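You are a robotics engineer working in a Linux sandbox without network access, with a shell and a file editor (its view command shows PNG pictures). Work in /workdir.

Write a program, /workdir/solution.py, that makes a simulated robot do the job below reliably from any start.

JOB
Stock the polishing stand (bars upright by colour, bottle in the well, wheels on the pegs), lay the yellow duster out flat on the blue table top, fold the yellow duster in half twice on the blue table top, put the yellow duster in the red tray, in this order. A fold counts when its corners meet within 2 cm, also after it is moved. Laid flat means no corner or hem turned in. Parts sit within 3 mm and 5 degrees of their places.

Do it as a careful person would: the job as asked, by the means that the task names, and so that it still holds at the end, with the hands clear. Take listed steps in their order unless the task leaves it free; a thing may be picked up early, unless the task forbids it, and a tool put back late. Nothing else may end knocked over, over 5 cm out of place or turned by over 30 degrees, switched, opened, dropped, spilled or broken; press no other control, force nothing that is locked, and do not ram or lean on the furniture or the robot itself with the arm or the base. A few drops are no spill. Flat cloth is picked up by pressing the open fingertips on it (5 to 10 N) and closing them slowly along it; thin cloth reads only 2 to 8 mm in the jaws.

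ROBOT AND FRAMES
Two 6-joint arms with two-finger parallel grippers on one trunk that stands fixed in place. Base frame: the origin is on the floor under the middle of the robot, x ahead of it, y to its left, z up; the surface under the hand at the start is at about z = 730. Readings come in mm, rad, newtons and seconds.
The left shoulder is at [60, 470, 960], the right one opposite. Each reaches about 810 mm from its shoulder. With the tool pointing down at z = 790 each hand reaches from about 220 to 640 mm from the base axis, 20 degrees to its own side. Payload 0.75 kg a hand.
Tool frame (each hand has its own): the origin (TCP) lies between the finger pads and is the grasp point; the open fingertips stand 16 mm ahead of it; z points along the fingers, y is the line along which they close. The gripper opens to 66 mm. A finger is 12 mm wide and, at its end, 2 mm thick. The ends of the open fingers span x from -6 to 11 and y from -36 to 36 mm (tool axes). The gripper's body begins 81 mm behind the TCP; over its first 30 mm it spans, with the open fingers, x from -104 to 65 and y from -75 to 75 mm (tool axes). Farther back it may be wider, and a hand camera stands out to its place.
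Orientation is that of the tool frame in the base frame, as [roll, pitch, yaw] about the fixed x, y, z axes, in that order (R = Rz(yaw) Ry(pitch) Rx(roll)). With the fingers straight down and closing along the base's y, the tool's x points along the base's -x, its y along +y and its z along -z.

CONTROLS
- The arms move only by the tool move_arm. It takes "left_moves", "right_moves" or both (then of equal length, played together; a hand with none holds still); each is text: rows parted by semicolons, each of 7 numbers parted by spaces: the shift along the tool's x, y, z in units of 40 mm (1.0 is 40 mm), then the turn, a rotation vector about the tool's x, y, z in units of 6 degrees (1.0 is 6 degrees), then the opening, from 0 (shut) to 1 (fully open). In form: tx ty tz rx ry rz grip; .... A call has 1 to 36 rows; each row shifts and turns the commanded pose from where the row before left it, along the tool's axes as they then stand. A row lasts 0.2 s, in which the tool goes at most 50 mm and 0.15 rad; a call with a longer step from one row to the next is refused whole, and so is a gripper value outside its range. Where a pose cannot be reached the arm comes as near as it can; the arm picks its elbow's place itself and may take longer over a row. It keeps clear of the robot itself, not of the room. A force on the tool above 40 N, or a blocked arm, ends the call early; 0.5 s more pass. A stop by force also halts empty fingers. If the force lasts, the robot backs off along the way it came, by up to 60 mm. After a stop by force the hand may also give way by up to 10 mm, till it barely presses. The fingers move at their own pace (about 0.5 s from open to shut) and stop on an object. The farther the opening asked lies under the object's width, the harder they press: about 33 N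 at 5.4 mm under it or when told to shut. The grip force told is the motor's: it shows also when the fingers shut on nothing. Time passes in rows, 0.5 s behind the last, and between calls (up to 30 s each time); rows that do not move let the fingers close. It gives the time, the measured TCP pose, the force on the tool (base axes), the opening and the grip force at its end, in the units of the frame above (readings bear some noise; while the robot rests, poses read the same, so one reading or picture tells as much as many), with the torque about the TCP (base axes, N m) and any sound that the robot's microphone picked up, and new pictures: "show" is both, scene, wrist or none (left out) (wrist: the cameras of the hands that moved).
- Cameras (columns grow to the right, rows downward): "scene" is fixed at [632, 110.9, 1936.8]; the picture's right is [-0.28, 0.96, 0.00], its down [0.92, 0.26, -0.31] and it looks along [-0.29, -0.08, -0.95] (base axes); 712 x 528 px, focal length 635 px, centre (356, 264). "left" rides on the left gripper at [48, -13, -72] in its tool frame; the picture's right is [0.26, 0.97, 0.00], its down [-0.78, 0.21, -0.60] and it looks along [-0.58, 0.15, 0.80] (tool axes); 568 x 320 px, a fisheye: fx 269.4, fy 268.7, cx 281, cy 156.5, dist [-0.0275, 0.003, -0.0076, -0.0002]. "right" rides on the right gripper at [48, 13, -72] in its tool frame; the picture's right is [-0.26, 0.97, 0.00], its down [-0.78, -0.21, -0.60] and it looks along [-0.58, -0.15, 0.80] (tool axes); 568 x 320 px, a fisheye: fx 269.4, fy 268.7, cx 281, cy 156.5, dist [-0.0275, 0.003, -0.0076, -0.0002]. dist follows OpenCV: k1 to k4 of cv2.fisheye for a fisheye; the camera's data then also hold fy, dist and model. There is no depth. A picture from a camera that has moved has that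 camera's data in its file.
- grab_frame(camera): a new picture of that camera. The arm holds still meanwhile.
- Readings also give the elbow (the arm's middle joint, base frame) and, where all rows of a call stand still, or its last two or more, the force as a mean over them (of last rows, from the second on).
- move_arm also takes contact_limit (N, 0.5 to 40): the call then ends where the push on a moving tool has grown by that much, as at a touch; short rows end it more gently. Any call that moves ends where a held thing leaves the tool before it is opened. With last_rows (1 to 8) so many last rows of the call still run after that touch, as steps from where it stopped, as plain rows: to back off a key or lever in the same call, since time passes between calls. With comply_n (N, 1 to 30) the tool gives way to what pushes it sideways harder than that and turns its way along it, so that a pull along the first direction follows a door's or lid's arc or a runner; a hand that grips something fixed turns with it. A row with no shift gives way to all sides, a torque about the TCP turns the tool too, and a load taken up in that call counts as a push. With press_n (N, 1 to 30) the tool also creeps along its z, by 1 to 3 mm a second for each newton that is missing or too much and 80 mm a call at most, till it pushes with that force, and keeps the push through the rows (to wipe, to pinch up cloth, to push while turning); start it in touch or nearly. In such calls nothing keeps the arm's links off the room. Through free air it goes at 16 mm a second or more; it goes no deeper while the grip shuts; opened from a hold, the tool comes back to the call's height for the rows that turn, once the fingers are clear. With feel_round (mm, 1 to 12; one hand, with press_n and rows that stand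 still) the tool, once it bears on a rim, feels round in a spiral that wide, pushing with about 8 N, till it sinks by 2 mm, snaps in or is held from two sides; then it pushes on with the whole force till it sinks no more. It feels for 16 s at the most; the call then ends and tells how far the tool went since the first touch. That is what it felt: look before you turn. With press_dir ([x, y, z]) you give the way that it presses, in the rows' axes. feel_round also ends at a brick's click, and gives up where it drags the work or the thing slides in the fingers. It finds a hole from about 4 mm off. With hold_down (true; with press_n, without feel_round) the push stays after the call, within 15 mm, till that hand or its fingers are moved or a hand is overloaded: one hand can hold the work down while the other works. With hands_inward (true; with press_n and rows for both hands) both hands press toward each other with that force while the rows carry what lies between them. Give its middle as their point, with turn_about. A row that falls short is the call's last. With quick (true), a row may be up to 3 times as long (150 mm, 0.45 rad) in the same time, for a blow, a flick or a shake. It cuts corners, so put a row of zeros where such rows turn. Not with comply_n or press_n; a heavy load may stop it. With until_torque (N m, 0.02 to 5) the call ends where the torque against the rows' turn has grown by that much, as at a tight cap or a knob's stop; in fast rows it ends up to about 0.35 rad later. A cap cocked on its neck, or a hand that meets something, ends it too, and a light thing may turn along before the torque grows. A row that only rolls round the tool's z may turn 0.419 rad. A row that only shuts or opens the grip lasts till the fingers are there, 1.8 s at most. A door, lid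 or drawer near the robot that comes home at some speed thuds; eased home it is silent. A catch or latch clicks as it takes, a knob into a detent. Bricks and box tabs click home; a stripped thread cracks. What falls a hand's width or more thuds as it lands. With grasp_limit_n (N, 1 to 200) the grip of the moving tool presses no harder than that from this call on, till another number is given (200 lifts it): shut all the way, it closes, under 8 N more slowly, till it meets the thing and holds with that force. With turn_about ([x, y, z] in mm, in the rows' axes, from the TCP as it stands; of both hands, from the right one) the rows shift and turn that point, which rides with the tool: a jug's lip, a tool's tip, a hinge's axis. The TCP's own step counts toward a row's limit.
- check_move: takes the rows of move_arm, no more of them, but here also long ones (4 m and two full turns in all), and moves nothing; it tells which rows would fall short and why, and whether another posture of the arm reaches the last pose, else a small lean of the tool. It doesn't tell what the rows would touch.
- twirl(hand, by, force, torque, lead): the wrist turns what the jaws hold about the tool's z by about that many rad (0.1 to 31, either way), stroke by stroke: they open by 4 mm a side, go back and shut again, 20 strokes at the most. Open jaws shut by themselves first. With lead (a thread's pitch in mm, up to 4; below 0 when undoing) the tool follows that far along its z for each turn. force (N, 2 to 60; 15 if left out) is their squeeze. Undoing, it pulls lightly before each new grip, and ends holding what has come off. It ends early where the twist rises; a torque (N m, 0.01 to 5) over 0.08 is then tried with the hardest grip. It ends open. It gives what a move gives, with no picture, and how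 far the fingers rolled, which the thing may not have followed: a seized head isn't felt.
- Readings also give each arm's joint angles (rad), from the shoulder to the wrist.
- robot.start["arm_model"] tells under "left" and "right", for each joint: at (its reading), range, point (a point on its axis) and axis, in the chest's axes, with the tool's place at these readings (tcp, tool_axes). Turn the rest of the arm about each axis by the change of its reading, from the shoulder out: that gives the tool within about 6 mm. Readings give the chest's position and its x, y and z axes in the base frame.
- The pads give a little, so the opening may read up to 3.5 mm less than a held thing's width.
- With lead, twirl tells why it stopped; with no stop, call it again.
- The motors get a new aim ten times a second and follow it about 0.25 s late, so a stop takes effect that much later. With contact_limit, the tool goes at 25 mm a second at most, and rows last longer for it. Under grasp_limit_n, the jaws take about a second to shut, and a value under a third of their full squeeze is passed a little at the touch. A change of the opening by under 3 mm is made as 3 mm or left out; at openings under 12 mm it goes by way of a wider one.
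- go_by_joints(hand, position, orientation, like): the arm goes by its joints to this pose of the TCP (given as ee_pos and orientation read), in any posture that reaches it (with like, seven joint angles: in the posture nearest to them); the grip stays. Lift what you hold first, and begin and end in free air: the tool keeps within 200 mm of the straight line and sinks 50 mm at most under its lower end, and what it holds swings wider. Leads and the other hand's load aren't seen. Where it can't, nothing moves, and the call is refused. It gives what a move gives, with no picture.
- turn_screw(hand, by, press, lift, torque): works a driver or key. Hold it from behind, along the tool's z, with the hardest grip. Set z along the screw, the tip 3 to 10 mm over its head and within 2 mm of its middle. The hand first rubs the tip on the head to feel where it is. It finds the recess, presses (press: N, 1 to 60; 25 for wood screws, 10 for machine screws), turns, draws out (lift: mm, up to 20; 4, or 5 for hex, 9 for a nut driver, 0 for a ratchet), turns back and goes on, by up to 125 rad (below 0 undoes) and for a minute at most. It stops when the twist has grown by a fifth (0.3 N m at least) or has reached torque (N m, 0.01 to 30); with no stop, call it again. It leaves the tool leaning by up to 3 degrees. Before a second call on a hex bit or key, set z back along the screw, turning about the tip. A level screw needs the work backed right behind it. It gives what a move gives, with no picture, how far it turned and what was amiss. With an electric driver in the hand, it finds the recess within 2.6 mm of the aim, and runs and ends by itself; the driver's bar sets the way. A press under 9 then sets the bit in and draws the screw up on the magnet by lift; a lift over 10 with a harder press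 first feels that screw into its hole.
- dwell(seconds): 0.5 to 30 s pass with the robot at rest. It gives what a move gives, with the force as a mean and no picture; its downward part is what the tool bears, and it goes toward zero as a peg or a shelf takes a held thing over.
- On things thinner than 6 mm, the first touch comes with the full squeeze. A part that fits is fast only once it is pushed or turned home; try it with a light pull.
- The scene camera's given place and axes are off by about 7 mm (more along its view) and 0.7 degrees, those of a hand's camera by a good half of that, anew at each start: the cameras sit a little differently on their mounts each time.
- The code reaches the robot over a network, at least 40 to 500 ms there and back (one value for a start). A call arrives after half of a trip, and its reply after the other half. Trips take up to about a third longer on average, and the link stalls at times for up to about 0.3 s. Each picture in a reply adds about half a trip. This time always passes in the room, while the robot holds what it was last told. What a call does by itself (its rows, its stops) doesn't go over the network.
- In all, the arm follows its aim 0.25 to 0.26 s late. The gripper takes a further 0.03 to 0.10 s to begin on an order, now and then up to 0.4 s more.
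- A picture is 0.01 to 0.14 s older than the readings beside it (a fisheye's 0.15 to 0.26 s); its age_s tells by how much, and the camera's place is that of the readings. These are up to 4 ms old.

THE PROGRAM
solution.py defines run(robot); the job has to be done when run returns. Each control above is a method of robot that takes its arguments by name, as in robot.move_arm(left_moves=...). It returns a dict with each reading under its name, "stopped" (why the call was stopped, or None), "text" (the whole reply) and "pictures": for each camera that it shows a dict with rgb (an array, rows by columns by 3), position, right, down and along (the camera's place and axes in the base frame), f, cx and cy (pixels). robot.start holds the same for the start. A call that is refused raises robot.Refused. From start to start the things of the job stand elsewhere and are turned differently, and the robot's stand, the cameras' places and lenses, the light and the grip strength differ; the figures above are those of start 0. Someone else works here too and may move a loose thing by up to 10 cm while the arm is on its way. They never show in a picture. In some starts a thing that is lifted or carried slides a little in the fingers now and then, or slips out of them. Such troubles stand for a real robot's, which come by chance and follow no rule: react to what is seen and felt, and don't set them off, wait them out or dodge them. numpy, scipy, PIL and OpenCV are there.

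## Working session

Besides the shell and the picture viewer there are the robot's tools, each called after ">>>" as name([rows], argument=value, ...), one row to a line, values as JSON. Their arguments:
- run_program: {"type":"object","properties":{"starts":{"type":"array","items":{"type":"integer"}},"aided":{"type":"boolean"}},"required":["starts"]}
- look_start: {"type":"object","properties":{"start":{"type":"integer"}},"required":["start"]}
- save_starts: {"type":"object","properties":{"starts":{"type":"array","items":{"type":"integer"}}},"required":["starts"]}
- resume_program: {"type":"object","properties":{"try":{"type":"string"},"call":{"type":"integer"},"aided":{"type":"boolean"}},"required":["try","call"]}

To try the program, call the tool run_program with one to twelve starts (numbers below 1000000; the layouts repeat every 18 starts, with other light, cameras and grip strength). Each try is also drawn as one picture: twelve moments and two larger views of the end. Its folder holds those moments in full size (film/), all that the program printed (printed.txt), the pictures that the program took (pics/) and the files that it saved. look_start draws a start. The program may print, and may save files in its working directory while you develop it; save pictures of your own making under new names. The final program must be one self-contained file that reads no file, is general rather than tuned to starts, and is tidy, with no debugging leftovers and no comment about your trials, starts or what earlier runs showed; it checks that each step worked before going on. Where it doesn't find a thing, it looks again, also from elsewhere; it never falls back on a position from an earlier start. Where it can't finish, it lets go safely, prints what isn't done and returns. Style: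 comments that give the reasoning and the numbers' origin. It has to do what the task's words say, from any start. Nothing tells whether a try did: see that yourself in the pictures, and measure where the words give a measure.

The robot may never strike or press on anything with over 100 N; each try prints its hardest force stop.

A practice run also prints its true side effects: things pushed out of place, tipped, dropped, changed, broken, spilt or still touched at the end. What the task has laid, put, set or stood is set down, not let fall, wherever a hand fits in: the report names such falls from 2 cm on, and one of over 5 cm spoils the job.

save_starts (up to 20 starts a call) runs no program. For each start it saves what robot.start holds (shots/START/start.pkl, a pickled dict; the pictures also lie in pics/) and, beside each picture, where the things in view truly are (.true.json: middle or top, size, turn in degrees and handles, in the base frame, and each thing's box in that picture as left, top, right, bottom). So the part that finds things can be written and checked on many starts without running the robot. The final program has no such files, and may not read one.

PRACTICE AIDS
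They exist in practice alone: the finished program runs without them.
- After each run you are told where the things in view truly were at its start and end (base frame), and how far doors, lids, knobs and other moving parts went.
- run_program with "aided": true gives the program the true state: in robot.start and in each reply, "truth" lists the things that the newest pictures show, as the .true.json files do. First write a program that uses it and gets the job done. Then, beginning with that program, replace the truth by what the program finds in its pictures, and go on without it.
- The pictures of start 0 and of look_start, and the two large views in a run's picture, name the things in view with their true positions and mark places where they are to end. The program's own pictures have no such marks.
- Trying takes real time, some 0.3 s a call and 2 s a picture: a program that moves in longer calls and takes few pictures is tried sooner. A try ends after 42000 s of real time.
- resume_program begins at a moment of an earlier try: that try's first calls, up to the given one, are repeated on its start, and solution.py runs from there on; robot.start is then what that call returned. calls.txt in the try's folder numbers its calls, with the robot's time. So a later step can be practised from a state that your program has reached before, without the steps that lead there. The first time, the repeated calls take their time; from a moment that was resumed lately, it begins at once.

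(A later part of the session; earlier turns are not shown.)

```bash
cd /workdir && cat src/60_hands.py src/55_cloth.py src/80_fold.py
```

```text
# ---------------------------------------------------------------- pinching and carrying cloth

PINCH = np.array([TIP_X, 0.0, TIP])     # where the fingertips meet, in the tool frame
SPAN = 36.0                             # the opening with which a pinch begins; from less the cloth slips out
PRESS = 6.0                             # N; with the joints' friction the fingertips then press about 9
TILTS = np.arange(-24, 79, 3) * DEG
# Corner points of what the hand has within the box of its body: bracket, rails, camera, wrist and fingers.
HAND_SHAPE = np.vstack([box_points(-104, 0, -42, 42, -111, -81), box_points(-28, 28, -75, 75, -111, -81),
                        box_points(30, 72, -34, 34, -110, -61), box_points(-45, 45, -45, 45, -260, -140),
                        box_points(-2, 9, -20, 20, TIP, TIP)])


class Lost(Exception):
    """A hand did not get the duster, or no longer has it."""


def tips_at(point, heading, lean=0.0, pitch=0.0, roll=0.0):
    """A hand with its fingertips at a point, and the ridge in its jaws along `heading`. The fingers swing from
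    straight down by `lean` along the ridge, which leaves the jaws level, and then by `pitch` to its left."""
    R = rot(pitch * rot_z(heading)[:, 0]) @ hand_turn(heading, lean) @ rot_z(-roll)
    return Pose(point - R @ PINCH, R)


def reaching(arm, point, heading, least=-np.inf, roll=0.0):
    """Such poses for each of the TILTS in the arm's plane, with no less lean than `least`."""
    off = bearing(arm, point) - heading
    leans = np.maximum(least, np.arcsin(np.sin(TILTS) * np.cos(off)))
    pitches = np.arctan(np.tan(TILTS) * np.sin(off))
    return [tips_at(point, heading, lean, pitch, roll) for lean, pitch in zip(leans, pitches)]


def least_lean(apart):
    """Hands that face each other have to lean apart by so much, or their brackets meet."""
    return min(36 * DEG, (255 - apart) * 0.22 * DEG)


def tips(arm):
    return arm.pose(PINCH)


def holding(arm):
    return 0.8 < arm.width < 16         # empty jaws read 0, a pinch of the duster 2 and more


def angle_of(way):
    return np.arctan2(way[1], way[0])


def left_of(way):
    return np.array([-way[1], way[0]])


def bearing(arm, point):
    """The heading from the shoulder to a point: leaning this way lengthens the reach most."""
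    return angle_of(point[:2] - arm.shoulder[:2])


def heading_of(pose):
    """The heading that a hand has when it is set upright by the shortest turn."""
    axis = np.cross(pose.R[:, 2], -UP)
    return angle_of(-rot(unit(axis) * np.arctan2(norm(axis), -pose.R[2, 2])) @ pose.R[:, 0])


def hands_gaps(lefts, rights):
    """The gap between the hands for each pair of these poses: the widest slab that fits between them."""
    yaw = angle_of(lefts[0](PINCH) - rights[0](PINCH))
    normals = np.array([(rot_z(yaw + turn * DEG) @ rot_y(tilt * DEG))[:, 0]
                        for turn in (-30, 0, 30) for tilt in range(-45, 46, 15)]).T
    left, right = (np.array([pose(HAND_SHAPE) for pose in poses]) @ normals for poses in (lefts, rights))
    return (left.min(1)[:, None] - right.max(1)).max(2)


def forearm_gap(arm, pose, other):
    """How near the other hand, at its pose, is to the axis of this arm's forearm."""
    return norm(np.linspace(*arm.joints_at(arm.solve(pose)), 12)[:, None] - other(HAND_BODY)).min()


def paced(stations, speed):
    """One row of numbers for each row of a move through these stations."""
    lengths = np.r_[0, np.cumsum(norm(np.diff(stations, axis=0)) + 1e-3)]
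    marks = lengths[-1] * np.r_[0, eased(lengths[-1] / speed)]
    return np.array([np.interp(marks, lengths, column) for column in np.transpose(stations)]).T


def laying(run, length):
    """(way gone, height) for laying down what hangs `length` below the fingertips, on a run of that length.

    The lower hem touches down at once and is swept along the table, so that it trails and can't turn
    under. Then the hands come down on the arc on which a chain that drags on the table is just taut.
    """
    return [(20, 0.85 * length), (run - 0.68 * length - 12, 0.78 * length), (run - 0.46 * length - 12, 0.66 * length),
            (run - 0.27 * length - 12, 0.47 * length), (run - 0.09 * length - 12, 0.22 * length + 6), (run, 24), (run, 8)]


def flinging(end, way, start, run, length):
    """The points, one for each row, at which the fingertips fling out what hangs `length` below them, and lay it down.

    Let straight down, its lower end would as likely turn under as not. So the hands go along `way` for half of its
    swing, from `start` to `run` beyond the `end`, and drop as it whips out ahead of them. Then they draw it back, slowly
    lest it slide on. The numbers are those that opened the worst curled ends in a model of a hanging chain.
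    """
    low = 0.54 * length
    swing = [(start, length + 40), (0.47 * start + 0.53 * run, length + 22), (run, length + 40), (run - 32, min(length, low + 122))]
    drag = paced([(run - 46, low), (0.56 * (run - 46), 0.8 * low), (0.24 * (run - 46), 0.45 * low), (8, 24), (0, 9)], 28)
    return [at(end + step * way, height) for step, height in [*swing, *drag]]


class Pincher(Stocker):
    rolls = None                        # by how much each hand, as it pinched, was turned from facing the other

    def carried(self, arm, options, quick_rows):
        """A path through one of each row's poses: it tilts the hand as little and as smoothly as the reach and
        the things around allow. The first row of `options` is where the hand stands."""
        offs = np.array([rotvec(arm.pose.R @ pose.R.T) for pose in options[0]])
        first = np.argmin(norm(offs))
        columns, body = self.obstacles(), hand_points(8)
        change, calm_rows = np.abs(TILTS - TILTS[:, None]), len(options) - 1 - quick_rows
        totals, rows, choices, joints = 9 * change[first], [], [], []
        for k, poses in enumerate(options[1:], 1):
            askew = rot(offs[first] * max(0.0, 1 - k / max(12, 0.6 * calm_rows)))     # what the hand is turned otherwise goes out on the way
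            rows.append([Pose(pose(PINCH) - askew @ pose.R @ PINCH, askew @ pose.R) for pose in poses])
            joints.append(np.array([arm.solve(pose) for pose in rows[-1]]))
            rooms = np.minimum(joints[-1] - arm.low, arm.high - joints[-1]).min(1)
            gaps = np.array([min(columns.clearance(pose(body)), pose(HAND_BODY)[:, 2].min() - TABLE_Z) for pose in rows[-1]])
            steps = change + 99 * (change > (7 if k <= calm_rows else 19) * DEG)
            if k > calm_rows:           # a joint turns 0.4 rad in a row; for more, the row lasts longer
                steps = steps + 20 * (np.abs(joints[-1][:, None] - joints[-2]).max(2) - 0.36).clip(0)
            choices.append((totals + steps).argmin(1))
            totals = (totals + steps).min(1) + 0.3 * np.abs(TILTS) + 100 * (0.05 - rooms).clip(0) + 0.3 * (15 - gaps).clip(0)
        path, k = [], totals.argmin()
        for poses, choice in zip(rows[::-1], choices[::-1]):
            path.insert(0, poses[k])
            k = choice[k]
        gap, room = min(columns.clearance(pose(body)) for pose in path), min(arm.room(pose) for pose in path)
        if gap < 8 or room < 0: note("CARRY TIGHT", arm.name, gap, room)
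        return path

    def carry(self, arm, points, heading=None, speed=22.0, fling=()):
        """Take the fingertips through the points, and then through those of a `fling`, one in each row.
        By the last of the former the hand is turned to `heading`, or else in line with the arm."""
        points = paced([tips(arm), *points], speed)
        near, far = bearing(arm, points[0]), bearing(arm, points[-1])
        headings = np.linspace(near + wrap(heading_of(arm.pose) - near),
                               far + (0.0 if heading is None else wrap(heading - far)), len(points))
        rows = [*zip(points, headings), *((point, headings[-1]) for point in fling)]
        self.bear({arm: self.carried(arm, [reaching(arm, *row) for row in rows], len(fling))}, len(fling))

    def carry_both(self, middles, apart, speed=22.0, toe=0.0, fling=()):
        """The same for the middle between both hands' fingertips. By the second point the hands are side by side
        and so far apart. With `toe` they turn the ends of what they hold away from the robot."""
        left, right = tips(self.left), tips(self.right)
        undone = np.maximum(0.0, 1 - np.arange(len(middles) + 1) / 2)
        yaws, spans = undone * wrap(angle_of(left - right) - np.pi / 2), apart + undone * (norm(left - right) - apart)
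        stations = [*paced(np.c_[[(left + right) / 2, *middles], 200 * yaws, spans], speed),     # a turn counts 200 mm a rad
                    *((*point, 0.0, apart) for point in fling)]
        paths = {arm: self.carried(arm, [
            reaching(arm, (x, y, z) + side * span / 2 * rot_z(turn / 200)[:, 1], turn / 200 - side * np.pi / 2,
                     least_lean(span), self.rolls[arm.name] - side * toe) for x, y, z, turn, span in stations], len(fling))
            for arm, side in zip(self.arms, (1, -1))}
        gap = min(hands_gaps([a], [b]).min() for a, b in zip(*paths.values()))
        if gap < 10: note("HANDS TIGHT", gap)
        self.bear(paths, len(fling))

    def bear(self, paths, quick_rows=0):
        """Play paths, their last rows in a quick call, and make sure that the hands still hold."""
        count = len(next(iter(paths.values()))) - quick_rows
        for part, options in [(slice(count), {})] + [(slice(count, None), {"quick": True})] * (quick_rows > 0):
            if options: cloth_truth(self, "sheet")
            if self.play({arm: path[part] for arm, path in paths.items()}, **options):
                raise Lost
            self.check_hold(*paths)

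    def check_hold(self, *arms):
        if not all(holding(arm) for arm in arms):
            raise Lost

    def pinch_options(self, arm, spot, along, turns, span):
        """(cost, pose) for the ways to pinch at a spot, with the ridge turned from the direction `along` by
        one of `turns`. Upright and unturned is best."""
        columns, points, ahead = self.obstacles(), hand_points(span), bearing(arm, spot)
        options = []
        for turn, flip in itertools.product(np.multiply(turns, DEG), (0, np.pi)):
            heading = angle_of(along) + turn + flip
            off = abs(wrap(heading - ahead))
            for lean in np.arange(-36, 37, 6) * DEG if off < 150 * DEG else ():
                pose = tips_at(at(spot, 0), heading, lean)
                if min(arm.room(pose), arm.room(hovering(pose, 75))) > 0.02:
                    gap = min(columns.clearance(pose(points)), columns.clearance(hovering(pose, 75)(points)))
                    if gap > 4:
                        options.append((1.5 * abs(lean) + lean ** 2 + abs(turn) + 0.25 * off - min(gap, 20) / 20, pose))
        return options

    def pinch_pose(self, arm, spot, along, turns=(0,), span=SPAN):
        """The best of those poses, or None."""
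        options = self.pinch_options(arm, spot, along, turns, span)
        return min(options, key=lambda option: option[0], default=(0, None))[1]

    def best_pair(self, lefts, rights):
        """Of both hands' options, the cheapest pair (cost, left pose, right pose) that leaves room between the
        hands, and with which the wrists can turn till the hands are side by side; or None."""
        if not lefts or not rights:
            return None
        turn = wrap(np.pi / 2 - angle_of(lefts[0][1](PINCH) - rights[0][1](PINCH)))
        costs = [np.array([cost + 99 * (abs(wrap(heading_of(pose) - bearing(arm, pose.p)) + turn) > 145 * DEG)
                           for cost, pose in options]) for arm, options in zip(self.arms, (lefts, rights))]
        lefts, rights = ([pose for _, pose in options] for options in (lefts, rights))
        totals = costs[0][:, None] + costs[1] + 99 * (hands_gaps(lefts, rights) < 15) + abs(turn) / 2
        for i, k in zip(*np.unravel_index(totals.argsort(axis=None), totals.shape)):
            if totals[i, k] > 50 or abs(turn) > 112 * DEG:
                return None
            # Closer than 65 mm the robot takes the arms to meet.
            if min(forearm_gap(self.left, lefts[i], rights[k]), forearm_gap(self.right, rights[k], lefts[i])) > 70:
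                return totals[i, k], lefts[i], rights[k]
        return None

    def pinch_both(self, left, right, span=SPAN):
        """Pinch at both poses, the nearer one first, since the other arm reaches over it. Returns their distance."""
        facing = angle_of(left(PINCH) - right(PINCH))
        self.rolls = {"left": heading_of(left) - facing - np.pi, "right": heading_of(right) - facing}
        for arm, pose in sorted(zip(self.arms, (left, right)), key=lambda pair: pair[1].p[0]):
            self.pinch(arm, pose, span)
        return norm(tips(self.left) - tips(self.right))

    def touch(self, arm, pose, span, force):
        """Come down on the table at a pose, the fingers `span` apart."""
        if pose is None:
            raise Lost
        self.fly(arm, hovering(pose, 75), opening=span)
        self.go(arm, hovering(pose, 18), speed=15)
        self.play({arm: [pose.raised(9)]})
        self.press(arm, force, 8)
        note("pressed", arm.name, tips(arm), arm.pose.p - pose.p, arm.force, "heading", heading_of(pose) / DEG, "lean", np.arccos(min(1, -pose.R[2, 2])) / DEG)

    def stroke(self, arm, path, widths, force):
        """Go through a path on the table while the fingertips keep pressing."""
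        self.play({arm: path}, {arm: widths}, pressing=True, press_n=force, press_dir=list(arm.aim_R.T @ -UP), grasp_limit_n=200)

    def pinch(self, arm, pose, span=SPAN, shift=(0.0, 0.0)):
        """Press the open fingertips on the table at a pose and close them, going by `shift` meanwhile."""
        self.touch(arm, pose, span, PRESS)
        widths = np.r_[np.linspace(span, 13, int(span / 6) - 1)[1:], 0, 0]       # the jaws take no small steps under 12 mm
        self.stroke(arm, [arm.pose.moved(np.r_[shift, 0] * (1 - width / span)) for width in widths], widths, PRESS)
        note("pinched", arm.name, arm.pose.p - pose.p, arm.force, arm.width)
        self.check_hold(arm)

    def let_go(self, *arms):
        self.hold_still({arm: 24.0 for arm in arms}, 2)
        self.play({arm: line(arm.pose, hovering(arm.pose, FLIGHT), 15) for arm in arms})
# ---------------------------------------------------------------- seeing the duster

SIDE = 292.0                            # of the square duster, measured in pictures of it lying flat
STEP = 2.0
BLUNT = 12.0                            # a corner that stays so far inside the square is turned in
SHORTEST_HEM = 85.0                     # on less there is no room for both hands


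def cross(a, b):
    return a[..., 0] * b[..., 1] - a[..., 1] * b[..., 0]


def meeting(first, second):
    """Where two lines, a point and a direction each, cross."""
    (a, u), (b, v) = first, second
    return a + u * cross(b - a, v) / (cross(u, v) + 1e-9)


class Corner:
    """A point of the outline with the directions of the two borders that leave it."""

    def __init__(self, point, legs, bow, view):
        self.point, self.legs = point, legs
        self.inward = unit(legs[0] + legs[1])
        self.angle = np.arccos(np.clip(legs[0] @ legs[1], -1, 1))
        # How unlike the duster's own corner it is, whose hems run straight and at a right angle: 1 to 2 for those.
        self.doubt = abs(self.angle - np.pi / 2) / (10 * DEG) + bow / 2
        # Folds make corners too, but mostly blunt ones, and their bulges are unevenly lit.
        grid = np.array([(a, b, 1) for a in range(5, 50, 3) for b in range(5, 50, 3) if a + b < 62], float)
        shade = np.log(view.colours(view.project(grid @ [[*legs[0], 0], [*legs[1], 0], at(point, 2)]), 0.5)[:, :2].mean(1) + 4)
        uneven = np.std(shade - grid @ np.linalg.lstsq(grid, shade, rcond=None)[0])
        self.chance = 1 / (1 + np.exp(max(0.0, self.angle - np.pi / 2) / (10 * DEG)) * (uneven / 0.06) ** 1.6)

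    @property
    def clean(self):
        return self.doubt < 3.3

    def inside(self, depth):
        return self.point + depth * self.inward


class Hem:
    """A straight stretch of the outline from a corner on; a whole one ends at the next corner."""

    def __init__(self, start, end, side, corners):
        self.start, self.end, self.whole = start, end, len(corners) == 2
        self.chance, self.doubt = max(corner.chance for corner in corners), max(corner.doubt for corner in corners)
        self.way, self.length = unit(end - start), norm(end - start)
        self.inward = side * left_of(self.way)


class Cloth:
    """The duster's outline on the table, counterclockwise, with a point every STEP mm."""

    def __init__(self, view, blob, height):
        self.view = view
        contours = cv2.findContours(blob.astype(np.uint8), cv2.RETR_EXTERNAL, cv2.CHAIN_APPROX_NONE)[0]
        pixels = gaussian_filter1d(max(contours, key=len)[:, 0].astype(float), 1.0, axis=0, mode="wrap")
        pixels = self.on_edge(pixels)
        points = view.lift(pixels, height)[:, :2]
        if cross(points, np.roll(points, -1, 0)).sum() < 0:
            points = points[::-1]
        along = np.r_[0, np.cumsum(norm(points - np.roll(points, -1, 0)))]
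        self.outline = np.array([np.interp(np.arange(0, along[-1], STEP), along[:-1], axis) for axis in points.T]).T
        self.area = cross(points, np.roll(points, -1, 0)).sum() / 2
        self.middle = view.lift(mask_pixels(blob).mean(0), height)[:2]
        pixels = view.project(np.c_[self.outline, np.full(len(self.outline), TABLE_Z + height)])
        columns, rows = np.rint(pixels).astype(int).T
        self.free = view.shows(pixels) & grown(view.clear, -3)[rows.clip(0, blob.shape[0] - 1),
                                                               columns.clip(0, blob.shape[1] - 1)]

    def on_edge(self, pixels):
        """Move border pixels to where the colour is half way from yellow to its surroundings."""
        along = unit(np.roll(pixels, -2, 0) - np.roll(pixels, 2, 0))
        normals, offsets = np.c_[-along[:, 1], along[:, 0]], np.arange(-3, 3.1, 0.5)
        yellow = self.view.colours(pixels[:, None] + offsets[:, None] * normals[:, None]) @ (1.0, 0.3, -1.0)
        change = np.diff(yellow, axis=1) ** 2
        shift = change @ (offsets[1:] - 0.25) / (change.sum(1) + 1e-6)
        return pixels + gaussian_filter1d(shift, 1.0, mode="wrap")[:, None] * normals

    def corners(self):
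        """The outline's convex bends, sharpest first."""
        points, span = self.outline, int(30 / STEP)
        back, ahead = unit(np.roll(points, span, 0) - points), unit(np.roll(points, -span, 0) - points)
        angles = np.arctan2(cross(ahead, back), np.sum(ahead * back, 1)) % (2 * np.pi)
        found = []
        for k in np.argsort(angles):
            around = np.arange(k - span, k + span + 1) % len(points)
            if angles[k] > 140 * DEG or angles[around].min() < angles[k] or not self.free[around[5:-5]].all():
                continue
            lines, bow = [], 0.0
            for side in (1, -1):
                leg = (k + side * np.arange(int(8 / STEP), int(60 / STEP))) % len(points)
                leg = points[leg[self.free[leg]]] if self.free[leg].sum() > 8 else points[leg]
                axes = np.linalg.svd(leg - leg.mean(0))[2]
                lines.append((leg.mean(0), axes[0] * np.sign(axes[0] @ (leg.mean(0) - points[k]))))
                bow = max(bow, np.abs((leg - leg.mean(0)) @ axes[1]).max())
            meet = meeting(*lines)
            blunt = norm(meet - points[k])
            found.append(Corner(meet if blunt < 8 else points[k], (lines[0][1], lines[1][1]), max(bow, blunt / 3), self.view))
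        return found

    def hems(self):
        """The straight stretches of the outline that begin at a corner, the most promising first."""
        corners, found = [corner for corner in self.corners() if corner.doubt < 4.5], []
        for corner, side in itertools.product(corners, (1, -1)):
            first = np.argmin(norm(self.outline - corner.point))
            indices = (first + side * np.arange(int((SIDE + 24) / STEP))) % len(self.outline)
            run = self.outline[indices] - corner.point
            for k in range(len(run) - 1, int(SHORTEST_HEM / STEP), -1):
                way, length = unit(run[k]), norm(run[k])
                if (np.abs(cross(run[:k], way)).max() < 4 + length / 30 and way @ corner.legs[side < 0] > np.cos(20 * DEG)
                        and length > SHORTEST_HEM and self.free[indices[:k]].mean() > 0.8):
                    partners = [other for other in corners if norm(other.point - corner.point - run[k]) < 28
                                and norm(other.point - corner.point) > SIDE - 30]
                    if not partners:
                        found.append(Hem(corner.point, corner.point + run[k], side, [corner]))
                    elif side > 0:
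                        found.append(Hem(corner.point, partners[0].point, side, [corner, partners[0]]))
                    break
        return sorted(found, key=lambda hem: -hem.length * hem.chance ** 0.5)

    def rectangle(self):
        """Corners of the rectangle along whose sides most of the outline runs, counterclockwise."""
        points = self.outline[self.free]
        (x, y), size, angle = cv2.minAreaRect(points.astype(np.float32))

        def misses(v):
            local = np.abs((points - v[:2]) @ rot_z(v[2])[:2, :2])
            return (local - v[3:]).max(1)

        v = least_squares(misses, [x, y, angle * DEG, size[0] / 2, size[1] / 2], loss="cauchy",
                          f_scale=2.0, x_scale=[1, 1, 0.01, 1, 1]).x
        return v[:2] + (v[3:] * [(1, 1), (-1, 1), (-1, -1), (1, -1)]) @ rot_z(v[2])[:2, :2].T

    def frame(self):
        """That rectangle's middle, the direction of its sides that point away from the robot, and its depth and width."""
        corners = self.rectangle()
        sides = np.roll(corners, -1, 0) - corners
        k = np.argmax(unit(sides)[:, 0])
        return corners.mean(0), unit(sides[k]), norm(sides[[k, k - 1]])

    def chord(self, point, way, half_width=12.0):
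        """The middle and the length of the cloth's extent along `way` through a point."""
        offsets = self.outline - point
        along = offsets[np.abs(cross(offsets, way)) < half_width] @ way
        if not along.min(initial=0) < 0 < along.max(initial=0):
            raise Lost
        back, front = np.median(along[along < 0]), np.median(along[along > 0])
        return point + (back + front) / 2 * way, front - back

    def nearest(self, point):
        return self.outline[np.argmin(norm(self.outline - point))]

    def square(self):
        """Whether the whole square shows, its corners perhaps turned in."""
        return self.area > 0.92 * SIDE ** 2 and np.abs(sides_of(self.rectangle()) - SIDE).max() < 14

    def quad(self):
        """Where the hems would meet if they ran straight on at each corner of that rectangle."""
        corners, meets = self.rectangle(), []
        for k, corner in enumerate(corners):
            lines = []
            for other in corners[[k - 1, k - 3]]:
                way, offsets = unit(other - corner), self.outline - corner
                along, aside = offsets @ way, cross(way, offsets)
                near = (np.abs(aside) < 25) & (along > 30) & (along < 150)
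                fit = least_squares(lambda v: v[0] + v[1] * along[near] / 100 - aside[near], [0, 0], loss="cauchy").x if near.any() else (0, 0)
                lines.append((corner + fit[0] * left_of(way), way + fit[1] / 100 * left_of(way)))
            meets.append(meeting(*lines))
        return np.array(meets)

    def shortfalls(self):
        """How far the outline stays from each of those points."""
        return np.array([norm(self.outline - corner).min() for corner in self.quad()])

    def flat(self):
        return self.area > 0.965 * SIDE ** 2 and self.square() and self.shortfalls().max() < BLUNT


def sides_of(corners):
    return norm(corners - np.roll(corners, -1, 0))


def cloth_in(view, height=2.0):
    """The duster as a picture shows it, taken to lie so high over the table; None if it doesn't show."""
    found = blobs(grown(grown(view.painted("yellow"), 2), -2), 300)
    return Cloth(view, found[0], height) if found else None
# ---------------------------------------------------------------- folding, and the tray

INSET = 24.0                            # the first fold's line is pinched this far in from the side hems
HALF_HANG = SIDE / 2 - 11               # of the halves below the pinch


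class Folder(Spreader):
    """Folds by pinching the fold's own line: lifted there, the halves hang side by side and are laid down as one."""

    def fold_across(self, cloth):
        """The first fold: both hands take the middles of the side hems, and the far half ends on top."""
        middle, ahead, _ = cloth.frame()
        across = left_of(ahead)
        middle, width = cloth.chord(middle, across)
        spots = {arm: cloth.chord(middle + side * (width / 2 - INSET) * across, ahead)[0] for arm, side in zip(self.arms, (1, -1))}
        note("spots", *spots.values())
        pair = self.best_pair(*(self.pinch_options(arm, spot, across, (0,), SPAN) for arm, spot in spots.items()))
        if not pair:
            raise Lost
        apart = self.pinch_both(*pair[1:])
        cloth_truth(self, "pinched!")
        end, run = self.bed - (SIDE / 2 - 45) * X, HALF_HANG + 70
        self.carry_both([at(middle, 150), at(end + (run - 10) * X, 160), at(end + run * X, HALF_HANG + 8)], apart, 15)
        cloth_truth(self, "hung!")
        self.carry_both([at(end + (run - step) * X, height) for step, height in laying(run, HALF_HANG)], apart, 17)
        cloth_truth(self, "laid")
        self.let_go(*self.arms)

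    def fold_along(self, cloth):
        """The second fold: the left hand takes the strip's middle, and its right half ends on top."""
        arm = self.left
        middle, ahead, _ = cloth.frame()
        across = left_of(ahead)
        spot = cloth.chord(middle + 20 * ahead, across, 35)[0] - 20 * ahead - 3 * across
        note("spot", spot)
        self.pinch(arm, self.pinch_pose(arm, spot, ahead))
        cloth_truth(self, "pinched!")
        end, run = np.array([spot[0] + 10, self.bed[1] + 110]), HALF_HANG + 70
        self.carry(arm, [at(spot, 150), at(end - (run - 10) * Y, 160), at(end - run * Y, HALF_HANG + 8)], 0.0, 15)
        cloth_truth(self, "hung!")
        self.carry(arm, [at(end - (run - step) * Y, height + 2) for step, height in laying(run, HALF_HANG)], 0.0, 17)
        cloth_truth(self, "laid")
        self.let_go(arm)

    def into_tray(self, cloth):
        """Take the packet by its folded edge and lay it in the tray.

        A pinch from above would get the top layer only. So one finger pins all the layers and stays,
        while the other comes from the bare table and turns the edge up against it.
        """
        arm, span, inset = self.left, 60.0, 32.0
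        middle, ahead, _ = cloth.frame()
        across = left_of(ahead)
        middle, length = cloth.chord(middle, across, 30)
        pose = self.pinch_pose(arm, middle + (length / 2 - inset + span / 2) * across, ahead, span=span)
        self.pinch(arm, pose, span, -0.45 * span * across)
        cloth_truth(self, "pinched!")
        way = self.tray.R[:2, 1]
        end = self.tray.p[:2] + 50 * way
        self.carry(arm, [at(tips(arm)[:2] - 20 * across, 100), at(tips(arm)[:2] - 40 * across, 180),
                         at(end - 150 * way, 180)], self.tray.yaw, 15)
        cloth_truth(self, "hung!")
        self.carry(arm, [at(end - step * way, height) for step, height in ((130, 157), (97, 107), (37, 67), (18, 30), (0, 14))],
                   self.tray.yaw, 15)
        self.let_go(arm)
```

```bash
cd /workdir && cat src/00_head.py src/10_arm.py && cat dev/debug.py dev/exp.py dev/main_f1.py dev/resume.txt
```

```text
"""Stock the polishing stand, spread the duster, fold it twice and put it in the tray.

Lengths are mm, angles rad, poses in the base frame unless a name says otherwise.
"""
import itertools

import cv2
import numpy as np
from scipy.ndimage import gaussian_filter1d, map_coordinates
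from scipy.optimize import least_squares
from scipy.spatial.transform import Rotation

TABLE_Z = 730.0
TABLE_HALF = np.array([240.0, 500.0])
PLATFORM_X, PLATFORM_Z = 182.0, 836.0   # front edge and top of the slab that carries the arms
TIP = 16.0                              # the fingertips stand this far ahead of the TCP
FULL_OPEN = 66.0
UP = np.array([0.0, 0.0, 1.0])
DOWN = np.diag([-1.0, 1.0, -1.0])       # fingers down, closing along y, hand camera on the robot's side
DEG = np.pi / 180


class Failed(Exception):
    """A step could not be done."""


def rot_z(angle):
    c, s = np.cos(angle), np.sin(angle)
    return np.array([[c, -s, 0.0], [s, c, 0.0], [0.0, 0.0, 1.0]])


def rot_y(angle):
    c, s = np.cos(angle), np.sin(angle)
    return np.array([[c, 0.0, s], [0.0, 1.0, 0.0], [-s, 0.0, c]])


def rot(vector):
    return cv2.Rodrigues(np.asarray(vector, float))[0]


def rotvec(matrix):
    return Rotation.from_matrix(matrix).as_rotvec()


def wrap(angle, period=2 * np.pi):
    return (angle + period / 2) % period - period / 2


def unit(vector):
    return vector / (np.linalg.norm(vector, axis=-1, keepdims=True) + 1e-12)


def norm(vector):
    return np.linalg.norm(vector, axis=-1)


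def at(xy, height):
    """The point that lies `height` over the table at xy."""
    return np.array([xy[0], xy[1], TABLE_Z + height])


def hand_turn(yaw, lean=0.0):
    """Tool axes with the jaws level: `lean` swings the fingers from straight down toward heading `yaw`."""
    return rot_z(yaw) @ rot_y(-lean) @ DOWN


class Pose:
    """A rigid placement; `a * b` chains two, `a(points)` carries points into the outer frame."""

    def __init__(self, p=(0.0, 0.0, 0.0), R=np.eye(3)):
        self.p, self.R = np.array(p, float), np.array(R, float)

    def __mul__(self, other):
        return Pose(self(other.p), self.R @ other.R)

    def __call__(self, points):
        return np.asarray(points, float) @ self.R.T + self.p

    def inv(self):
        return Pose(-self.R.T @ self.p, self.R.T)

    def moved(self, shift, turn=(0.0, 0.0, 0.0)):
        """Shifted, and turned about its own origin, along the outer axes."""
        return Pose(self.p + shift, rot(turn) @ self.R)

    def raised(self, height):
        return Pose(self.p + height * UP, self.R)

    def backed(self, distance):
        """Drawn back along its own z."""
        return Pose(self.p - distance * self.R[:, 2], self.R)

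    def toward(self, other, part):
        return self.moved(part * (other.p - self.p), part * rotvec(other.R @ self.R.T))

    @property
    def yaw(self):
        return np.arctan2(self.R[1, 0], self.R[0, 0])


def on_table(x, y, yaw=0.0):
    return Pose((x, y, TABLE_Z), rot_z(yaw))
# ---------------------------------------------------------------- arms

ROW_MM, ROW_RAD = 48.0, 0.145           # just under what a row may do


class Arm:
    """One arm. Its joint angles are taken in the right arm's sense and always with the elbow up."""

    def __init__(self, name, start):
        self.name = name
        model = start["arm_model"][name]
        points, chest = np.array(model["point"]), np.array([0.0, 0.0, start["chest position"][2]])
        upper = points[3] - points[1]
        self.shoulder = points[1] + chest
        self.upper, self.fore = norm(upper), norm(points[5] - points[3])
        self.hand = norm(np.array(model["tcp"]) - points[5])
        self.crook = np.arctan2(norm(upper[:2]), upper[2]) - model["at"][1]
        ranges = np.delete(np.array(model["range"]), 2, axis=0)
        # Stay off the joints' ends, off the stretched elbow and off the straight wrist.
        self.low = np.maximum(ranges[:, 0] + 0.08, [-9, -9, self.crook + 0.27, -2.0, 0.2, -9])
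        self.high = np.minimum(ranges[:, 1] - 0.06, [9, 9, 2.75, 2.0, 9, 9])
        self.offset = np.zeros(6)       # true joint angles less their readings, found by calibration
        self.side = np.zeros(6)         # the way each joint last moved, -1 to 1
        self.slack = np.zeros(3)        # how far the aim lies inside what the hand presses on
        self.aim_R = DOWN.copy()        # rows are given in the commanded axes; they start straight down
        self.opening = FULL_OPEN
        self.read(start)

    def read(self, reply):
        turn = Rotation.from_euler("xyz", reply[self.name + "_orientation"]).as_matrix()
        self.read_pose = Pose(reply[self.name + "_ee_pos"], turn)
        self.read_q = self.solve(self.read_pose)
        self.width = reply[self.name + "_width"]
        self.force = np.array(reply[self.name + "_contact_force"])

    @property
    def q(self):
        return self.read_q + self.offset

    @property
    def pose(self):
        return self.forward(self.q)

    def joints_at(self, q):
        """Elbow and wrist."""
        heading = rot_z(q[0])
        elbow = self.shoulder + heading @ rot_y(q[1] + self.crook)[:, 2] * self.upper
        return elbow, elbow + heading @ rot_y(q[1] + q[2])[:, 2] * self.fore

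    def forward(self, q):
        R = rot_z(q[0]) @ rot_y(q[1] + q[2]) @ rot_z(q[3]) @ rot_y(q[4]) @ rot_z(q[5])
        return Pose(self.joints_at(q)[1] + self.hand * R[:, 2], R)

    def solve(self, pose):
        """Joint angles for a tool pose; beyond its reach the arm comes out stretched."""
        w = pose.p - self.hand * pose.R[:, 2] - self.shoulder
        cos_bend = (w @ w - self.upper ** 2 - self.fore ** 2) / (2 * self.upper * self.fore)
        bend = np.arccos(np.clip(cos_bend, -1, 1))
        slope = np.arctan2(np.hypot(w[0], w[1]), w[2])
        slope -= np.arctan2(self.fore * np.sin(bend), self.upper + self.fore * np.cos(bend))
        heading = np.arctan2(w[1], w[0])
        M = (rot_z(heading) @ rot_y(slope + bend)).T @ pose.R
        return np.array([heading, slope - self.crook, bend + self.crook, np.arctan2(M[1, 2], M[0, 2]),
                         np.arccos(np.clip(M[2, 2], -1, 1)), np.arctan2(M[2, 1], -M[2, 0])])

    def room(self, pose):
        """How far the joint nearest to its limit stays off it; below zero the pose is out of reach."""
        q = self.solve(pose)
        return min((q - self.low).min(), (self.high - q).min())

    def play(self, q):
        """How far friction leaves each joint behind its aim: half the gap between the step responses
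        in the two directions. It grows with the load, so at the shoulder with the wrist's reach."""
        reach = norm((self.joints_at(q)[1] - self.shoulder)[:2])
        return np.array([2.2, 2.5 + 0.028 * reach, 4.0, 2.0, 2.0, 1.0]) * 1e-3

    def aims(self, path):
        """Poses to command so that the true hand runs through `path`, friction allowed for."""
        last, side = self.q, self.side.copy()
        poses, sides = [self.forward(self.read_q + self.play(last) * side).moved(self.slack)], [side]
        for pose in path:
            q = np.clip(self.solve(pose), self.low - 0.05, self.high + 0.05)
            side = np.clip(side + (q - last) / 1e-3, -1, 1)     # a step of 2 mrad counts as a reversal
            poses.append(self.forward(q - self.offset + self.play(q) * side))
            sides.append(side)
            last = q
        return poses, sides

    def swing(self, goal, here=None, speed=34.0):
        """A path through free air: the TCP on a straight line, the wrist unwinding as its joints must."""
        here = here or self.pose
        q0, q1 = self.solve(here), self.solve(goal)

        def along(part):
            by_joints = self.forward(q0 + part * (q1 - q0))
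            return Pose(here.p + part * (goal.p - here.p), by_joints.R)

        steps = [along(part) for part in np.linspace(0, 1, 9)]
        if min(self.room(pose) for pose in steps[1:-1]) < min(0.0, self.room(here)):
            def along(part):
                return self.forward(q0 + part * (q1 - q0))
            steps = [along(part) for part in np.linspace(0, 1, 9)]
        return [along(part) for part in eased(rows_needed(steps, speed))]


def rows_needed(poses, speed):
    pairs = list(zip(poses, poses[1:]))
    return max(sum(norm(b.p - a.p) for a, b in pairs) / speed,
               sum(norm(rotvec(b.R @ a.R.T)) for a, b in pairs) / 0.11)


def eased(rows):
    """Fractions of a way that takes `rows` rows at full speed, with a soft start and stop."""
    count = int(np.ceil(rows + (1.5 if rows > 1 else 0.5)))
    index = np.arange(count) + 0.5
    pace = np.minimum(1.0, np.minimum(index, count - index) / 1.5)
    return np.cumsum(pace) / pace.sum()


def line(start, goal, speed=30.0):
    """A straight path, `speed` mm a row at the most."""
    return [start.toward(goal, part) for part in eased(rows_needed([start, goal], speed))]


def through(poses, speed=30.0):
    return [pose for a, b in zip(poses, poses[1:]) for pose in line(a, b, speed)]


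class Mover:
    """Plays paths of true tool poses on the robot."""

    def __init__(self, robot):
        self.robot = robot
        self.left, self.right = Arm("left", robot.start), Arm("right", robot.start)
        self.arms = (self.left, self.right)

    def other(self, arm):
        return self.left if arm is self.right else self.right

    def play(self, paths, openings=None, pressing=False, **options):
        """Run {arm: poses}. `openings` gives an arm one width, or one for each pose.

        With `pressing` the path ends against something. Returns why the robot stopped, or None.
        """
        count = max(len(path) for path in paths.values())
        tracks = {}
        for arm, path in paths.items():
            widths = list(np.atleast_1d((openings or {}).get(arm, arm.opening)))
            widths += widths[-1:] * (count - len(widths))
            tracks[arm] = (*arm.aims(list(path) + [path[-1]] * (count - len(path))), widths)
        rows = {arm: [] for arm in paths}
        for i in range(count):
            pieces = max(max(norm(aims[i + 1].p - aims[i].p) / ROW_MM,
                             norm(rotvec(aims[i + 1].R @ aims[i].R.T)) / ROW_RAD)
                         for aims, _, _ in tracks.values())
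            pieces = int(pieces / (3 if options.get("quick") else 1)) + 1
            for arm, (aims, sides, widths) in tracks.items():
                step = ((aims[i + 1].p - aims[i].p) / pieces, rotvec(aims[i + 1].R @ aims[i].R.T) / pieces)
                rows[arm] += [(*step, widths[i], sides[i + 1])] * pieces
        stopped = None
        for first in range(0, len(next(iter(rows.values()))), 36):
            stopped = self.send({arm: rows[arm][first:first + 36] for arm in paths}, options)
            if stopped:
                break
        for arm, path in paths.items():
            short = path[-1].p[2] - arm.pose.p[2]
            arm.slack = min(0.0, short) * UP if pressing and not stopped else np.zeros(3)
        return stopped

    def send(self, rows, options):
        texts, turns = {}, {}
        for arm, steps in rows.items():
            R, lines, turns[arm] = arm.aim_R, [], []
            for shift, turn, width, _ in steps:
                numbers = [*(R.T @ shift / 40), *(R.T @ turn / (6 * DEG)), np.clip(width / FULL_OPEN, 0, 1)]
                lines.append(" ".join("%.5f" % number for number in numbers))
                R = rot(turn) @ R
                turns[arm].append(R)
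            texts[arm.name + "_moves"] = ";".join(lines)
        reply = self.robot.move_arm(**texts, **options)
        for arm in self.arms:
            arm.read(reply)
        for arm, steps in rows.items():
            done = -1
            if reply["stopped"]:
                words = reply["stopped"].replace(":", " ").replace(",", " ").split()
                numbers = [int(b) for a, b in zip(words, words[1:]) if a == "row" and b.isdigit()]
                done = min(numbers[0], len(steps)) - 1 if numbers else -1
            arm.aim_R, arm.opening, arm.side = turns[arm][done], steps[done][2], steps[done][3]
            if norm(rotvec(arm.aim_R @ arm.read_pose.R.T)) > 5 * DEG:
                arm.aim_R = arm.read_pose.R     # the robot has taken its aim back to where it stands
        return reply["stopped"]

    def go(self, arm, *goals, speed=30.0, opening=None, **options):
        """Straight lines through the goals."""
        openings = None if opening is None else {arm: opening}
        return self.play({arm: through([arm.pose, *goals], speed)}, openings, **options)

    def hold_still(self, openings, rows=1, **options):
        """Rows without motion, in which the fingers go to {arm: width, or one width for each row}."""
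        steps = {arm: [(np.zeros(3), np.zeros(3), width, arm.side) for width in np.resize(widths, rows)]
                 for arm, widths in openings.items()}
        return self.send(steps, options)

    def press(self, arm, force, way):
        """Creep straight down, by about `way` mm, till the hand pushes with `force`."""
        rows = min(36, int(max(0.0, way) / 3.2) + 4)        # through the air it creeps 16 mm a second
        self.play({arm: [arm.pose.raised(-1.5)] * rows}, pressing=True,
                  press_n=force, press_dir=list(arm.aim_R.T @ -UP))

    def settle(self, goals, within=1.2, tries=3):
        """Correct what friction has left between the hands and their goals."""
        for _ in range(tries):
            off = {arm: [goal] for arm, goal in goals.items()
                   if norm((arm.pose.p - goal.p) * [1, 1, 0.5]) > within}
            if not off:
                return
            self.play(off)
import pickle, time, traceback
np.set_printoptions(suppress=True, precision=1, linewidth=220)
_OUT = open('out.txt', 'w')
_STATE = {'n': 0, 't': 0, 'log': [], 'w0': time.time()}
def note(*words):
    print('[%d %.0fs %.0fw]' % (_STATE['n'], _STATE['t'], time.time() - _STATE['w0']), *[('%.2f' % w if isinstance(w, float) else w) for w in words], file=_OUT, flush=True)
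class Spy:
    def __init__(s, robot): s.r = robot; s.start = robot.start; s.Refused = robot.Refused; s.truth = robot.start.get('truth')
    def __getattr__(s, name):
        def call(**k):
            r = getattr(s.r, name)(**k); _STATE['n'] += 1; _STATE['t'] = r.get('time', _STATE['t'])
            if r.get('truth'): s.truth = r['truth']
            s.last = r
            if r.get('stopped'): note('STOP', r['stopped'][:70])
            ex = [l for l in r['text'].split('\n') if not l.startswith(('time', 'left_', 'right_', 'chest', 'left joints', 'right joints', 'taken', 'stopped', 'stops so far'))]
            if ex: note('TEXT', ' / '.join(ex)[:200])
            return r
        return call
_look = World.look
def _spy_look(self, arm=None):
    v = _look(self, arm)
    d = dict(rgb=v.rgb.astype(np.uint8), lens=v.lens.__dict__, p=v.pose.p, R=v.pose.R, clear=np.packbits(v.clear), ref=v.reference, name=arm.name if arm else 'scene',
             truth=getattr(self.robot, 'truth', None), hands={a.name: (a.pose.p, a.pose.R, a.width) for a in self.arms}, given={k: self.given[k] + self.errors[k] for k in ('stand', 'table') if k in self.given})
    pickle.dump(d, open('v%03d.pkl' % _STATE['n'], 'wb'))
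    v.number = _STATE['n']
    return v
World.look = _spy_look
def save_world(w, f='world.pkl'):
    pickle.dump(dict(errors=w.errors, given={k: (v.p, v.R) if isinstance(v, Pose) else v for k, v in w.given.items()}, refs=w.references), open(f, 'wb'))
class _P(pickle.Pickler):
    def persistent_id(s, o):
        if isinstance(o, Pose): return ('Pose', o.p, o.R)
        if isinstance(o, Part): return ('Part', o.colour, o.pose.p, o.pose.R)
        if isinstance(o, Arm): return ('Arm', o.name)
        if isinstance(o, (View, Matches, Spy)): return ('none',)
        return None
def checkpoint(w, tag=''):
    note('CHECKPOINT', tag)
    d = {k: v for k, v in w.__dict__.items() if k not in ('robot', 'sightings', 'left', 'right', 'arms')}
    _P(open('ck%03d.pkl' % _STATE['n'], 'wb')).dump(dict(w=d, arms={a.name: a.__dict__ for a in w.arms}, n=_STATE['n'], truth=w.robot.truth))
def restore(cls, robot, path):
    w = cls.__new__(cls); w.robot = Spy(robot); w.left = Arm.__new__(Arm); w.right = Arm.__new__(Arm); w.arms = (w.left, w.right); w.sightings = []
    class U(pickle.Unpickler):
        def persistent_load(s, i): return Pose(i[1], i[2]) if i[0] == 'Pose' else getattr(w, i[1]) if i[0] == 'Arm' else Part(i[1], Pose(i[2], i[3])) if i[0] == 'Part' else None
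    d = U(open(path, 'rb')).load(); w.__dict__.update(d['w'])
    for k, v in d['arms'].items(): getattr(w, k).__dict__.update(v)
    _STATE['n'] = d['n']
    if not w.robot.truth: w.robot.truth = d['truth']
    return w
def resumed(robot):
    """The checkpoint, of those named in dev/resume.txt, that fits the state in which this run begins."""
    if robot.start['time'] < 0.5: return None
    class U(pickle.Unpickler):
        def persistent_load(s, i): return i
    def miss(path):
        d = U(open(path, 'rb')).load()
        return sum(norm(d['arms'][n]['read_pose'][1] - robot.start[n + '_ee_pos']) for n in ('left', 'right'))
    paths = ['/workdir/runs/' + l.strip() for l in open('/workdir/dev/resume.txt') if l.strip()]
    best = min(paths, key=miss); note('resumed', best, miss(best))
    return best
def true(w, name): return [t for t in (w.robot.truth or []) if t['name'] == name]
def cloth_truth(w, tag=''):
    if tag in ('tent', 'sheet', 'laid') or tag.endswith('!'): w.look()
    t = true(w, 'yellow duster')
    if not t: note(tag, 'no cloth truth'); return None
    c = np.array(t[0]['own_corners']); c[:, 2] -= 730
    note(tag, 'CLOTH', c.astype(int).tolist(), 'sides', np.round(norm(c - np.roll(c, -1, 0))).astype(int).tolist(), 'top', t[0]['top_z'] - 730, 'open', t[0].get('lies_open'))
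    return c
def lay(w, arms, y, apart, x0, x1, L, headings=None, speed=18, z1=8):
    """hands hang at x0, sweep, end at x1"""
    d = np.sign(x1 - x0); run = abs(x1 - x0); sweep = run - L + 25
    st = [(8, L + 12), (sweep, L - 35), (sweep + 0.62 * (run - sweep), 0.5 * L), (run - 18, 25), (run, z1)]
    w.carry({arm: [at((x0 + d * s, y + side * apart / 2), h) for s, h in st] for arm, side in arms}, speed=speed, headings=headings)
def iron(w, outs, span=36):
    for arm, out in outs.items():
        w.press(arm, 3, tips(arm)[2] - TABLE_Z - 3)
        here = arm.pose; widths = np.array([13., 20, 27, 34, 40])
        w.play({arm: [here.moved(np.r_[out * k / 2, 0]) for k in widths]}, {arm: widths}, pressing=True, press_n=3, press_dir=list(arm.aim_R.T @ -UP))
        w.go(arm, hovering(arm.pose, FLIGHT), speed=15)
def report(w, tag):
    cloth = w.duster(); c = cloth_truth(w, tag); r = cloth.rectangle()
    note('RECT', np.round(r).tolist(), sides_of(r), cloth.shortfalls(), cloth.area ** .5); checkpoint(w)
    return cloth, c
def near_pair(c):
    k = min(range(4), key=lambda k: c[k, 0] + c[k - 1, 0]); a, b = c[k, :2], c[k - 1, :2]
    a, b = (a, b) if a[1] > b[1] else (b, a); u = unit(a - b); n = np.array([u[1], -u[0]])
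    return (a, unit(n - u)), (b, unit(n + u))
def gaps(c):
    return {(i, j): round(norm((c[i] - c[j])[:2])) for i in range(4) for j in range(i) if norm(c[i] - c[j]) < 90}
def quad(cloth):
    """near-right, near-left, far-left, far-right"""
    r = cloth.rectangle(); pts = [k.point for k in cloth.corners()]
    out = []
    for p in r:
        q = min(pts, key=lambda q: norm(q - p)) if pts else p
        out.append(q if norm(q - p) < 15 else p)
    m = r.mean(0)
    return np.array(sorted(out, key=lambda p: np.arctan2(*(p - m)[::-1]) % (2 * np.pi)))[[2, 1, 0, 3]]
def peek(w, arm, spot, yaw, lean=0., lowest=90):
    pose = w.viewpoint(arm, at(spot, 0), yaw * DEG, lean * DEG, lowest)
    if pose: w.fly(arm, pose, opening=66); return w.look(arm)
def run(robot):
    path = resumed(robot)
    w = restore(Folder, robot, path) if path else Folder(Spy(robot))
    try:
        if not path:
            w.calibrate(); w.stock(); note('STOCKED'); checkpoint(w)
        note('bed', w.bed)
        cloth = w.spread(13); note('FLAT')
        for step in (w.fold_across, w.fold_along, w.into_tray):
            step(cloth); w.release()
            cloth, c = report(w, step.__name__); note('GAPS', gaps(c), cloth.frame())
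            if step != w.into_tray:
                m, ahead, size = cloth.frame()
                for sy in (1, -1): peek(w, w.left, m + size[0] / 2 * ahead + sy * size[1] / 2 * left_of(ahead), -30, 0)
                w.park()
    except Exception:
        note(traceback.format_exc())
013_start0/ck199.pkl
013_start1/ck179.pkl
013_start3/ck207.pkl
013_start7/ck196.pkl
016_start0/ck229.pkl
019_start4/ck218.pkl
020_start4/ck240.pkl
021_start4/ck274.pkl
021_start4/ck260.pkl
030_start0/ck269.pkl
039_start16/ck318.pkl
039_start16/ck276.pkl
039_start4/ck320.pkl
```

```bash
cd /workdir && cat dev/t31.py dev/sv.py dev/pin.py dev/lg.py; ls runs
```

```text
"""dry-run next_move with the history that the run had: t31.py run:n,n[:done]"""
from dry import *
import time,dry,os,re
dry.VERB=bool(os.environ.get('V'))
for a in sys.argv[1:]:
    d,ns,*rest=a.split(':'); log=open('/workdir/runs/%s/out.txt'%d).read()
    for f in sorted(glob.glob('/workdir/runs/%s/ck*.pkl'%d)):
        n=f[-7:-4]
        if ns!='all' and n not in ns.split(','): continue
        if not os.path.exists('/workdir/runs/%s/v%s.pkl'%(d,n)): continue
        m=re.search(r'\[%d \S+ \S+\] DOING (\S+)'%int(n),log)
        done=rest[0] if rest else m.group(1)[:-1] if m else 'T'
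        w=restore(f); c=cloth_in(load('/workdir/runs/%s/v%s.pkl'%(d,n))); t=time.time()
        if done.rstrip('!I').endswith('W') and 'true_hem' not in w.__dict__: w.true_hem=Y
        l,m=w.next_move(c,done); print('==',d[4:],n,done,'->',l,'%.1fs'%(time.time()-t),'%.2f'%(c.area/SIDE**2),' '.join('%d%s/%d/d%.1f/c%.1f'%(h.length,'W'*h.whole,angle_of(h.inward)/DEG,h.doubt,h.chance) for h in c.hems()[:4]),flush=True)
        lib.note=lambda *a: note(*[x for x in a if not isinstance(x,np.ndarray) or abs(x).max()>60]) if dry.VERB or 'TIGHT' in a[0] else None
        if os.environ.get('GO'):
            try: m(); w.release()
            except Lost: print('   LOST')
"""python3 dev/sv.py cols res run:num,num|all|tag=a,b ... : top-view crops (scene), true corners marked; tags come from out.txt"""
import sys,re,os; sys.path.insert(0,'/workdir/dev')
from off import *
def topview(v,res=1.2,h=2,marks=True):
    tx,ty=v.d['given']['table'][:2]
    xs=np.arange(190,620,res); ys=np.arange(ty-210,ty+250,res)+float(os.environ.get("DY",0))
    P=np.stack([*np.meshgrid(xs,ys,indexing='ij'),np.full((len(xs),len(ys)),730.+h)],-1)
    px=v.project(P).astype(np.float32)
    im=cv2.remap(v.rgb.astype(np.uint8),px[...,0],px[...,1],cv2.INTER_CUBIC)
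    if marks:
        for t in v.truth or []:
            if t['name']=='yellow duster':
                for k,c in enumerate(t['own_corners']):
                    q=v.lift(v.project(np.array(c)),h); u=(int((q[1]-ys[0])/res),int((q[0]-xs[0])/res))
                    cv2.circle(im,u,2,(255,0,255),-1); cv2.putText(im,'%d:%d'%(k,c[2]-730),(u[0]+4,u[1]-3),0,.35,(255,0,255),1)
    return im
if __name__=='__main__':
    ims=[];labels=[]
    for a in sys.argv[3:]:
        run,nums=a.split(':')
        for d in sorted(glob.glob('/workdir/runs/%s'%run) or glob.glob('/workdir/runs/%s*'%run)):
            if nums.startswith('tag='):
                ns=[int(l[1:].split()[0]) for l in open(d+'/out.txt') if re.search(r'\] (%s)\S* CLOTH'%nums[4:].replace(',','|'),l)]
                have=[int(f[-7:-4]) for f in glob.glob(d+'/v*.pkl')]
                fs=[d+'/v%03d.pkl'%max(h for h in have if h<=n) for n in ns]
            else: fs=sorted(glob.glob(d+'/v*.pkl')) if nums=='all' else [d+'/v%03d.pkl'%int(n) for n in nums.split(',')]
            for f in fs:
                v=load(f); labels.append(d.split('start')[-1]+' '+f[-7:-4]); res=float(sys.argv[2])
                ims.append(topview(v,res) if v.name=='scene' else cv2.resize(img(v),None,fx=460/res/568,fy=460/res/568,interpolation=cv2.INTER_AREA))
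    show(ims,int(sys.argv[1]),1,labels)
"""python3 dev/pin.py run : each pinch with the nearest true corner"""
import sys,glob,re,numpy as np
for d in sorted(glob.glob('/workdir/runs/%s*'%sys.argv[1])):
    print('==',d.split('/')[-1]); C=None; out=''
    for l in open(d+'/out.txt'):
        n=l[1:].split()[0] if l[0]=='[' else ''
        m=re.search(r'SPREAD\S* CLOTH (\[\[.*?\]\]).*open (\S+)',l)
        if m:
            C=np.array(eval(m.group(1)))
            if out: print(out)
            out='%s o%s '%(n,m.group(2))
        m=re.search(r'DOING (\S+)',l)
        if m: out+=m.group(1)[-1]+' '
        m=re.search(r'pressed (\w+) \[(.*?)\].*heading (\S+) lean (\S+)',l)
        if m and C is not None:
            p=np.array(m.group(2).split(),float); dd=np.linalg.norm(C[:,:2]-p[:2],axis=1); k=dd.argmin()
            out+='| %s (%d,%d) z%.1f c%d@%d h%d l%d '%(m.group(1)[0],p[0],p[1],p[2]-730,k,dd[k],float(m.group(3)),float(m.group(4)))
        m=re.search(r'pinched (left|right) .* (\S+)$',l)
        if m and C is not None: out+='w%.1f '%float(m.group(2))
        m=re.search(r'\] run (\S+) (\S+)',l)
        if m: out+='run%d ap%d '%(float(m.group(1)),float(m.group(2)))
        m=re.search(r'LOST \S+ (.*)',l)
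        if m: out+='LOST '+','.join(eval(m.group(1))[1:4])
    print(out)
"""python3 dev/lg.py run [pattern] : compact cloth log"""
import sys,glob,re
for d in sorted(glob.glob('/workdir/runs/%s*'%sys.argv[1])):
    L=open(d+'/out.txt').read().split('\n'); k=[i for i,l in enumerate(L) if 'STOCKED' in l]
    print('==',d.split('/')[-1])
    for l in L[(k[0] if k else 0):]:
        if len(sys.argv)>2 and not re.search(sys.argv[2],l): continue
        l=re.sub(r'^\[(\d+) \S+ \S+\]',r'\1',l); l=re.sub(r'(\d)\.0(?=[,\]])',r'\1',l).replace(', ',',').replace('CLOTH ','')
        l=re.sub(r'(\d\d\.)\d+',lambda m:m.group(1)[:-1],l); l=re.sub(r' +',' ',l)
        print(l[:int(sys.argv[3]) if len(sys.argv)>3 else 150])
002_start1
003_start0
004_start0
005_start0
005_start11
005_start17
005_start5
006_start11
006_start5
007_start0
008_start0
009_start0
009_start17
010_start0
011_start0
011_start1
011_start2
012_start14
012_start17
012_start3
012_start5
012_start7
012_start8
013_start0
013_start1
013_start3
013_start7
014_start0
015_start3
016_start0
017_start3
018_start0
019_start12
019_start17
019_start2
019_start4
019_start6
019_start9
020_start4
021_start4
022_start4
023_start4
024_start4
025_start4
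026_start4
027_start4
028_start4
029_start0
029_start12
029_start2
029_start3
029_start7
029_start8
030_start0
030_start1
030_start10
030_start12
030_start2
030_start3
030_start7
030_start8
031_start0
032_start0
033_start0
034_start0
035_start0
036_start0
037_start0
038_start0
039_start0
039_start1
039_start10
039_start12
039_start14
039_start16
039_start17
039_start2
039_start3
039_start4
039_start7
039_start8
040_start16
041_start16
042_start16
043_start16
044_start0
```

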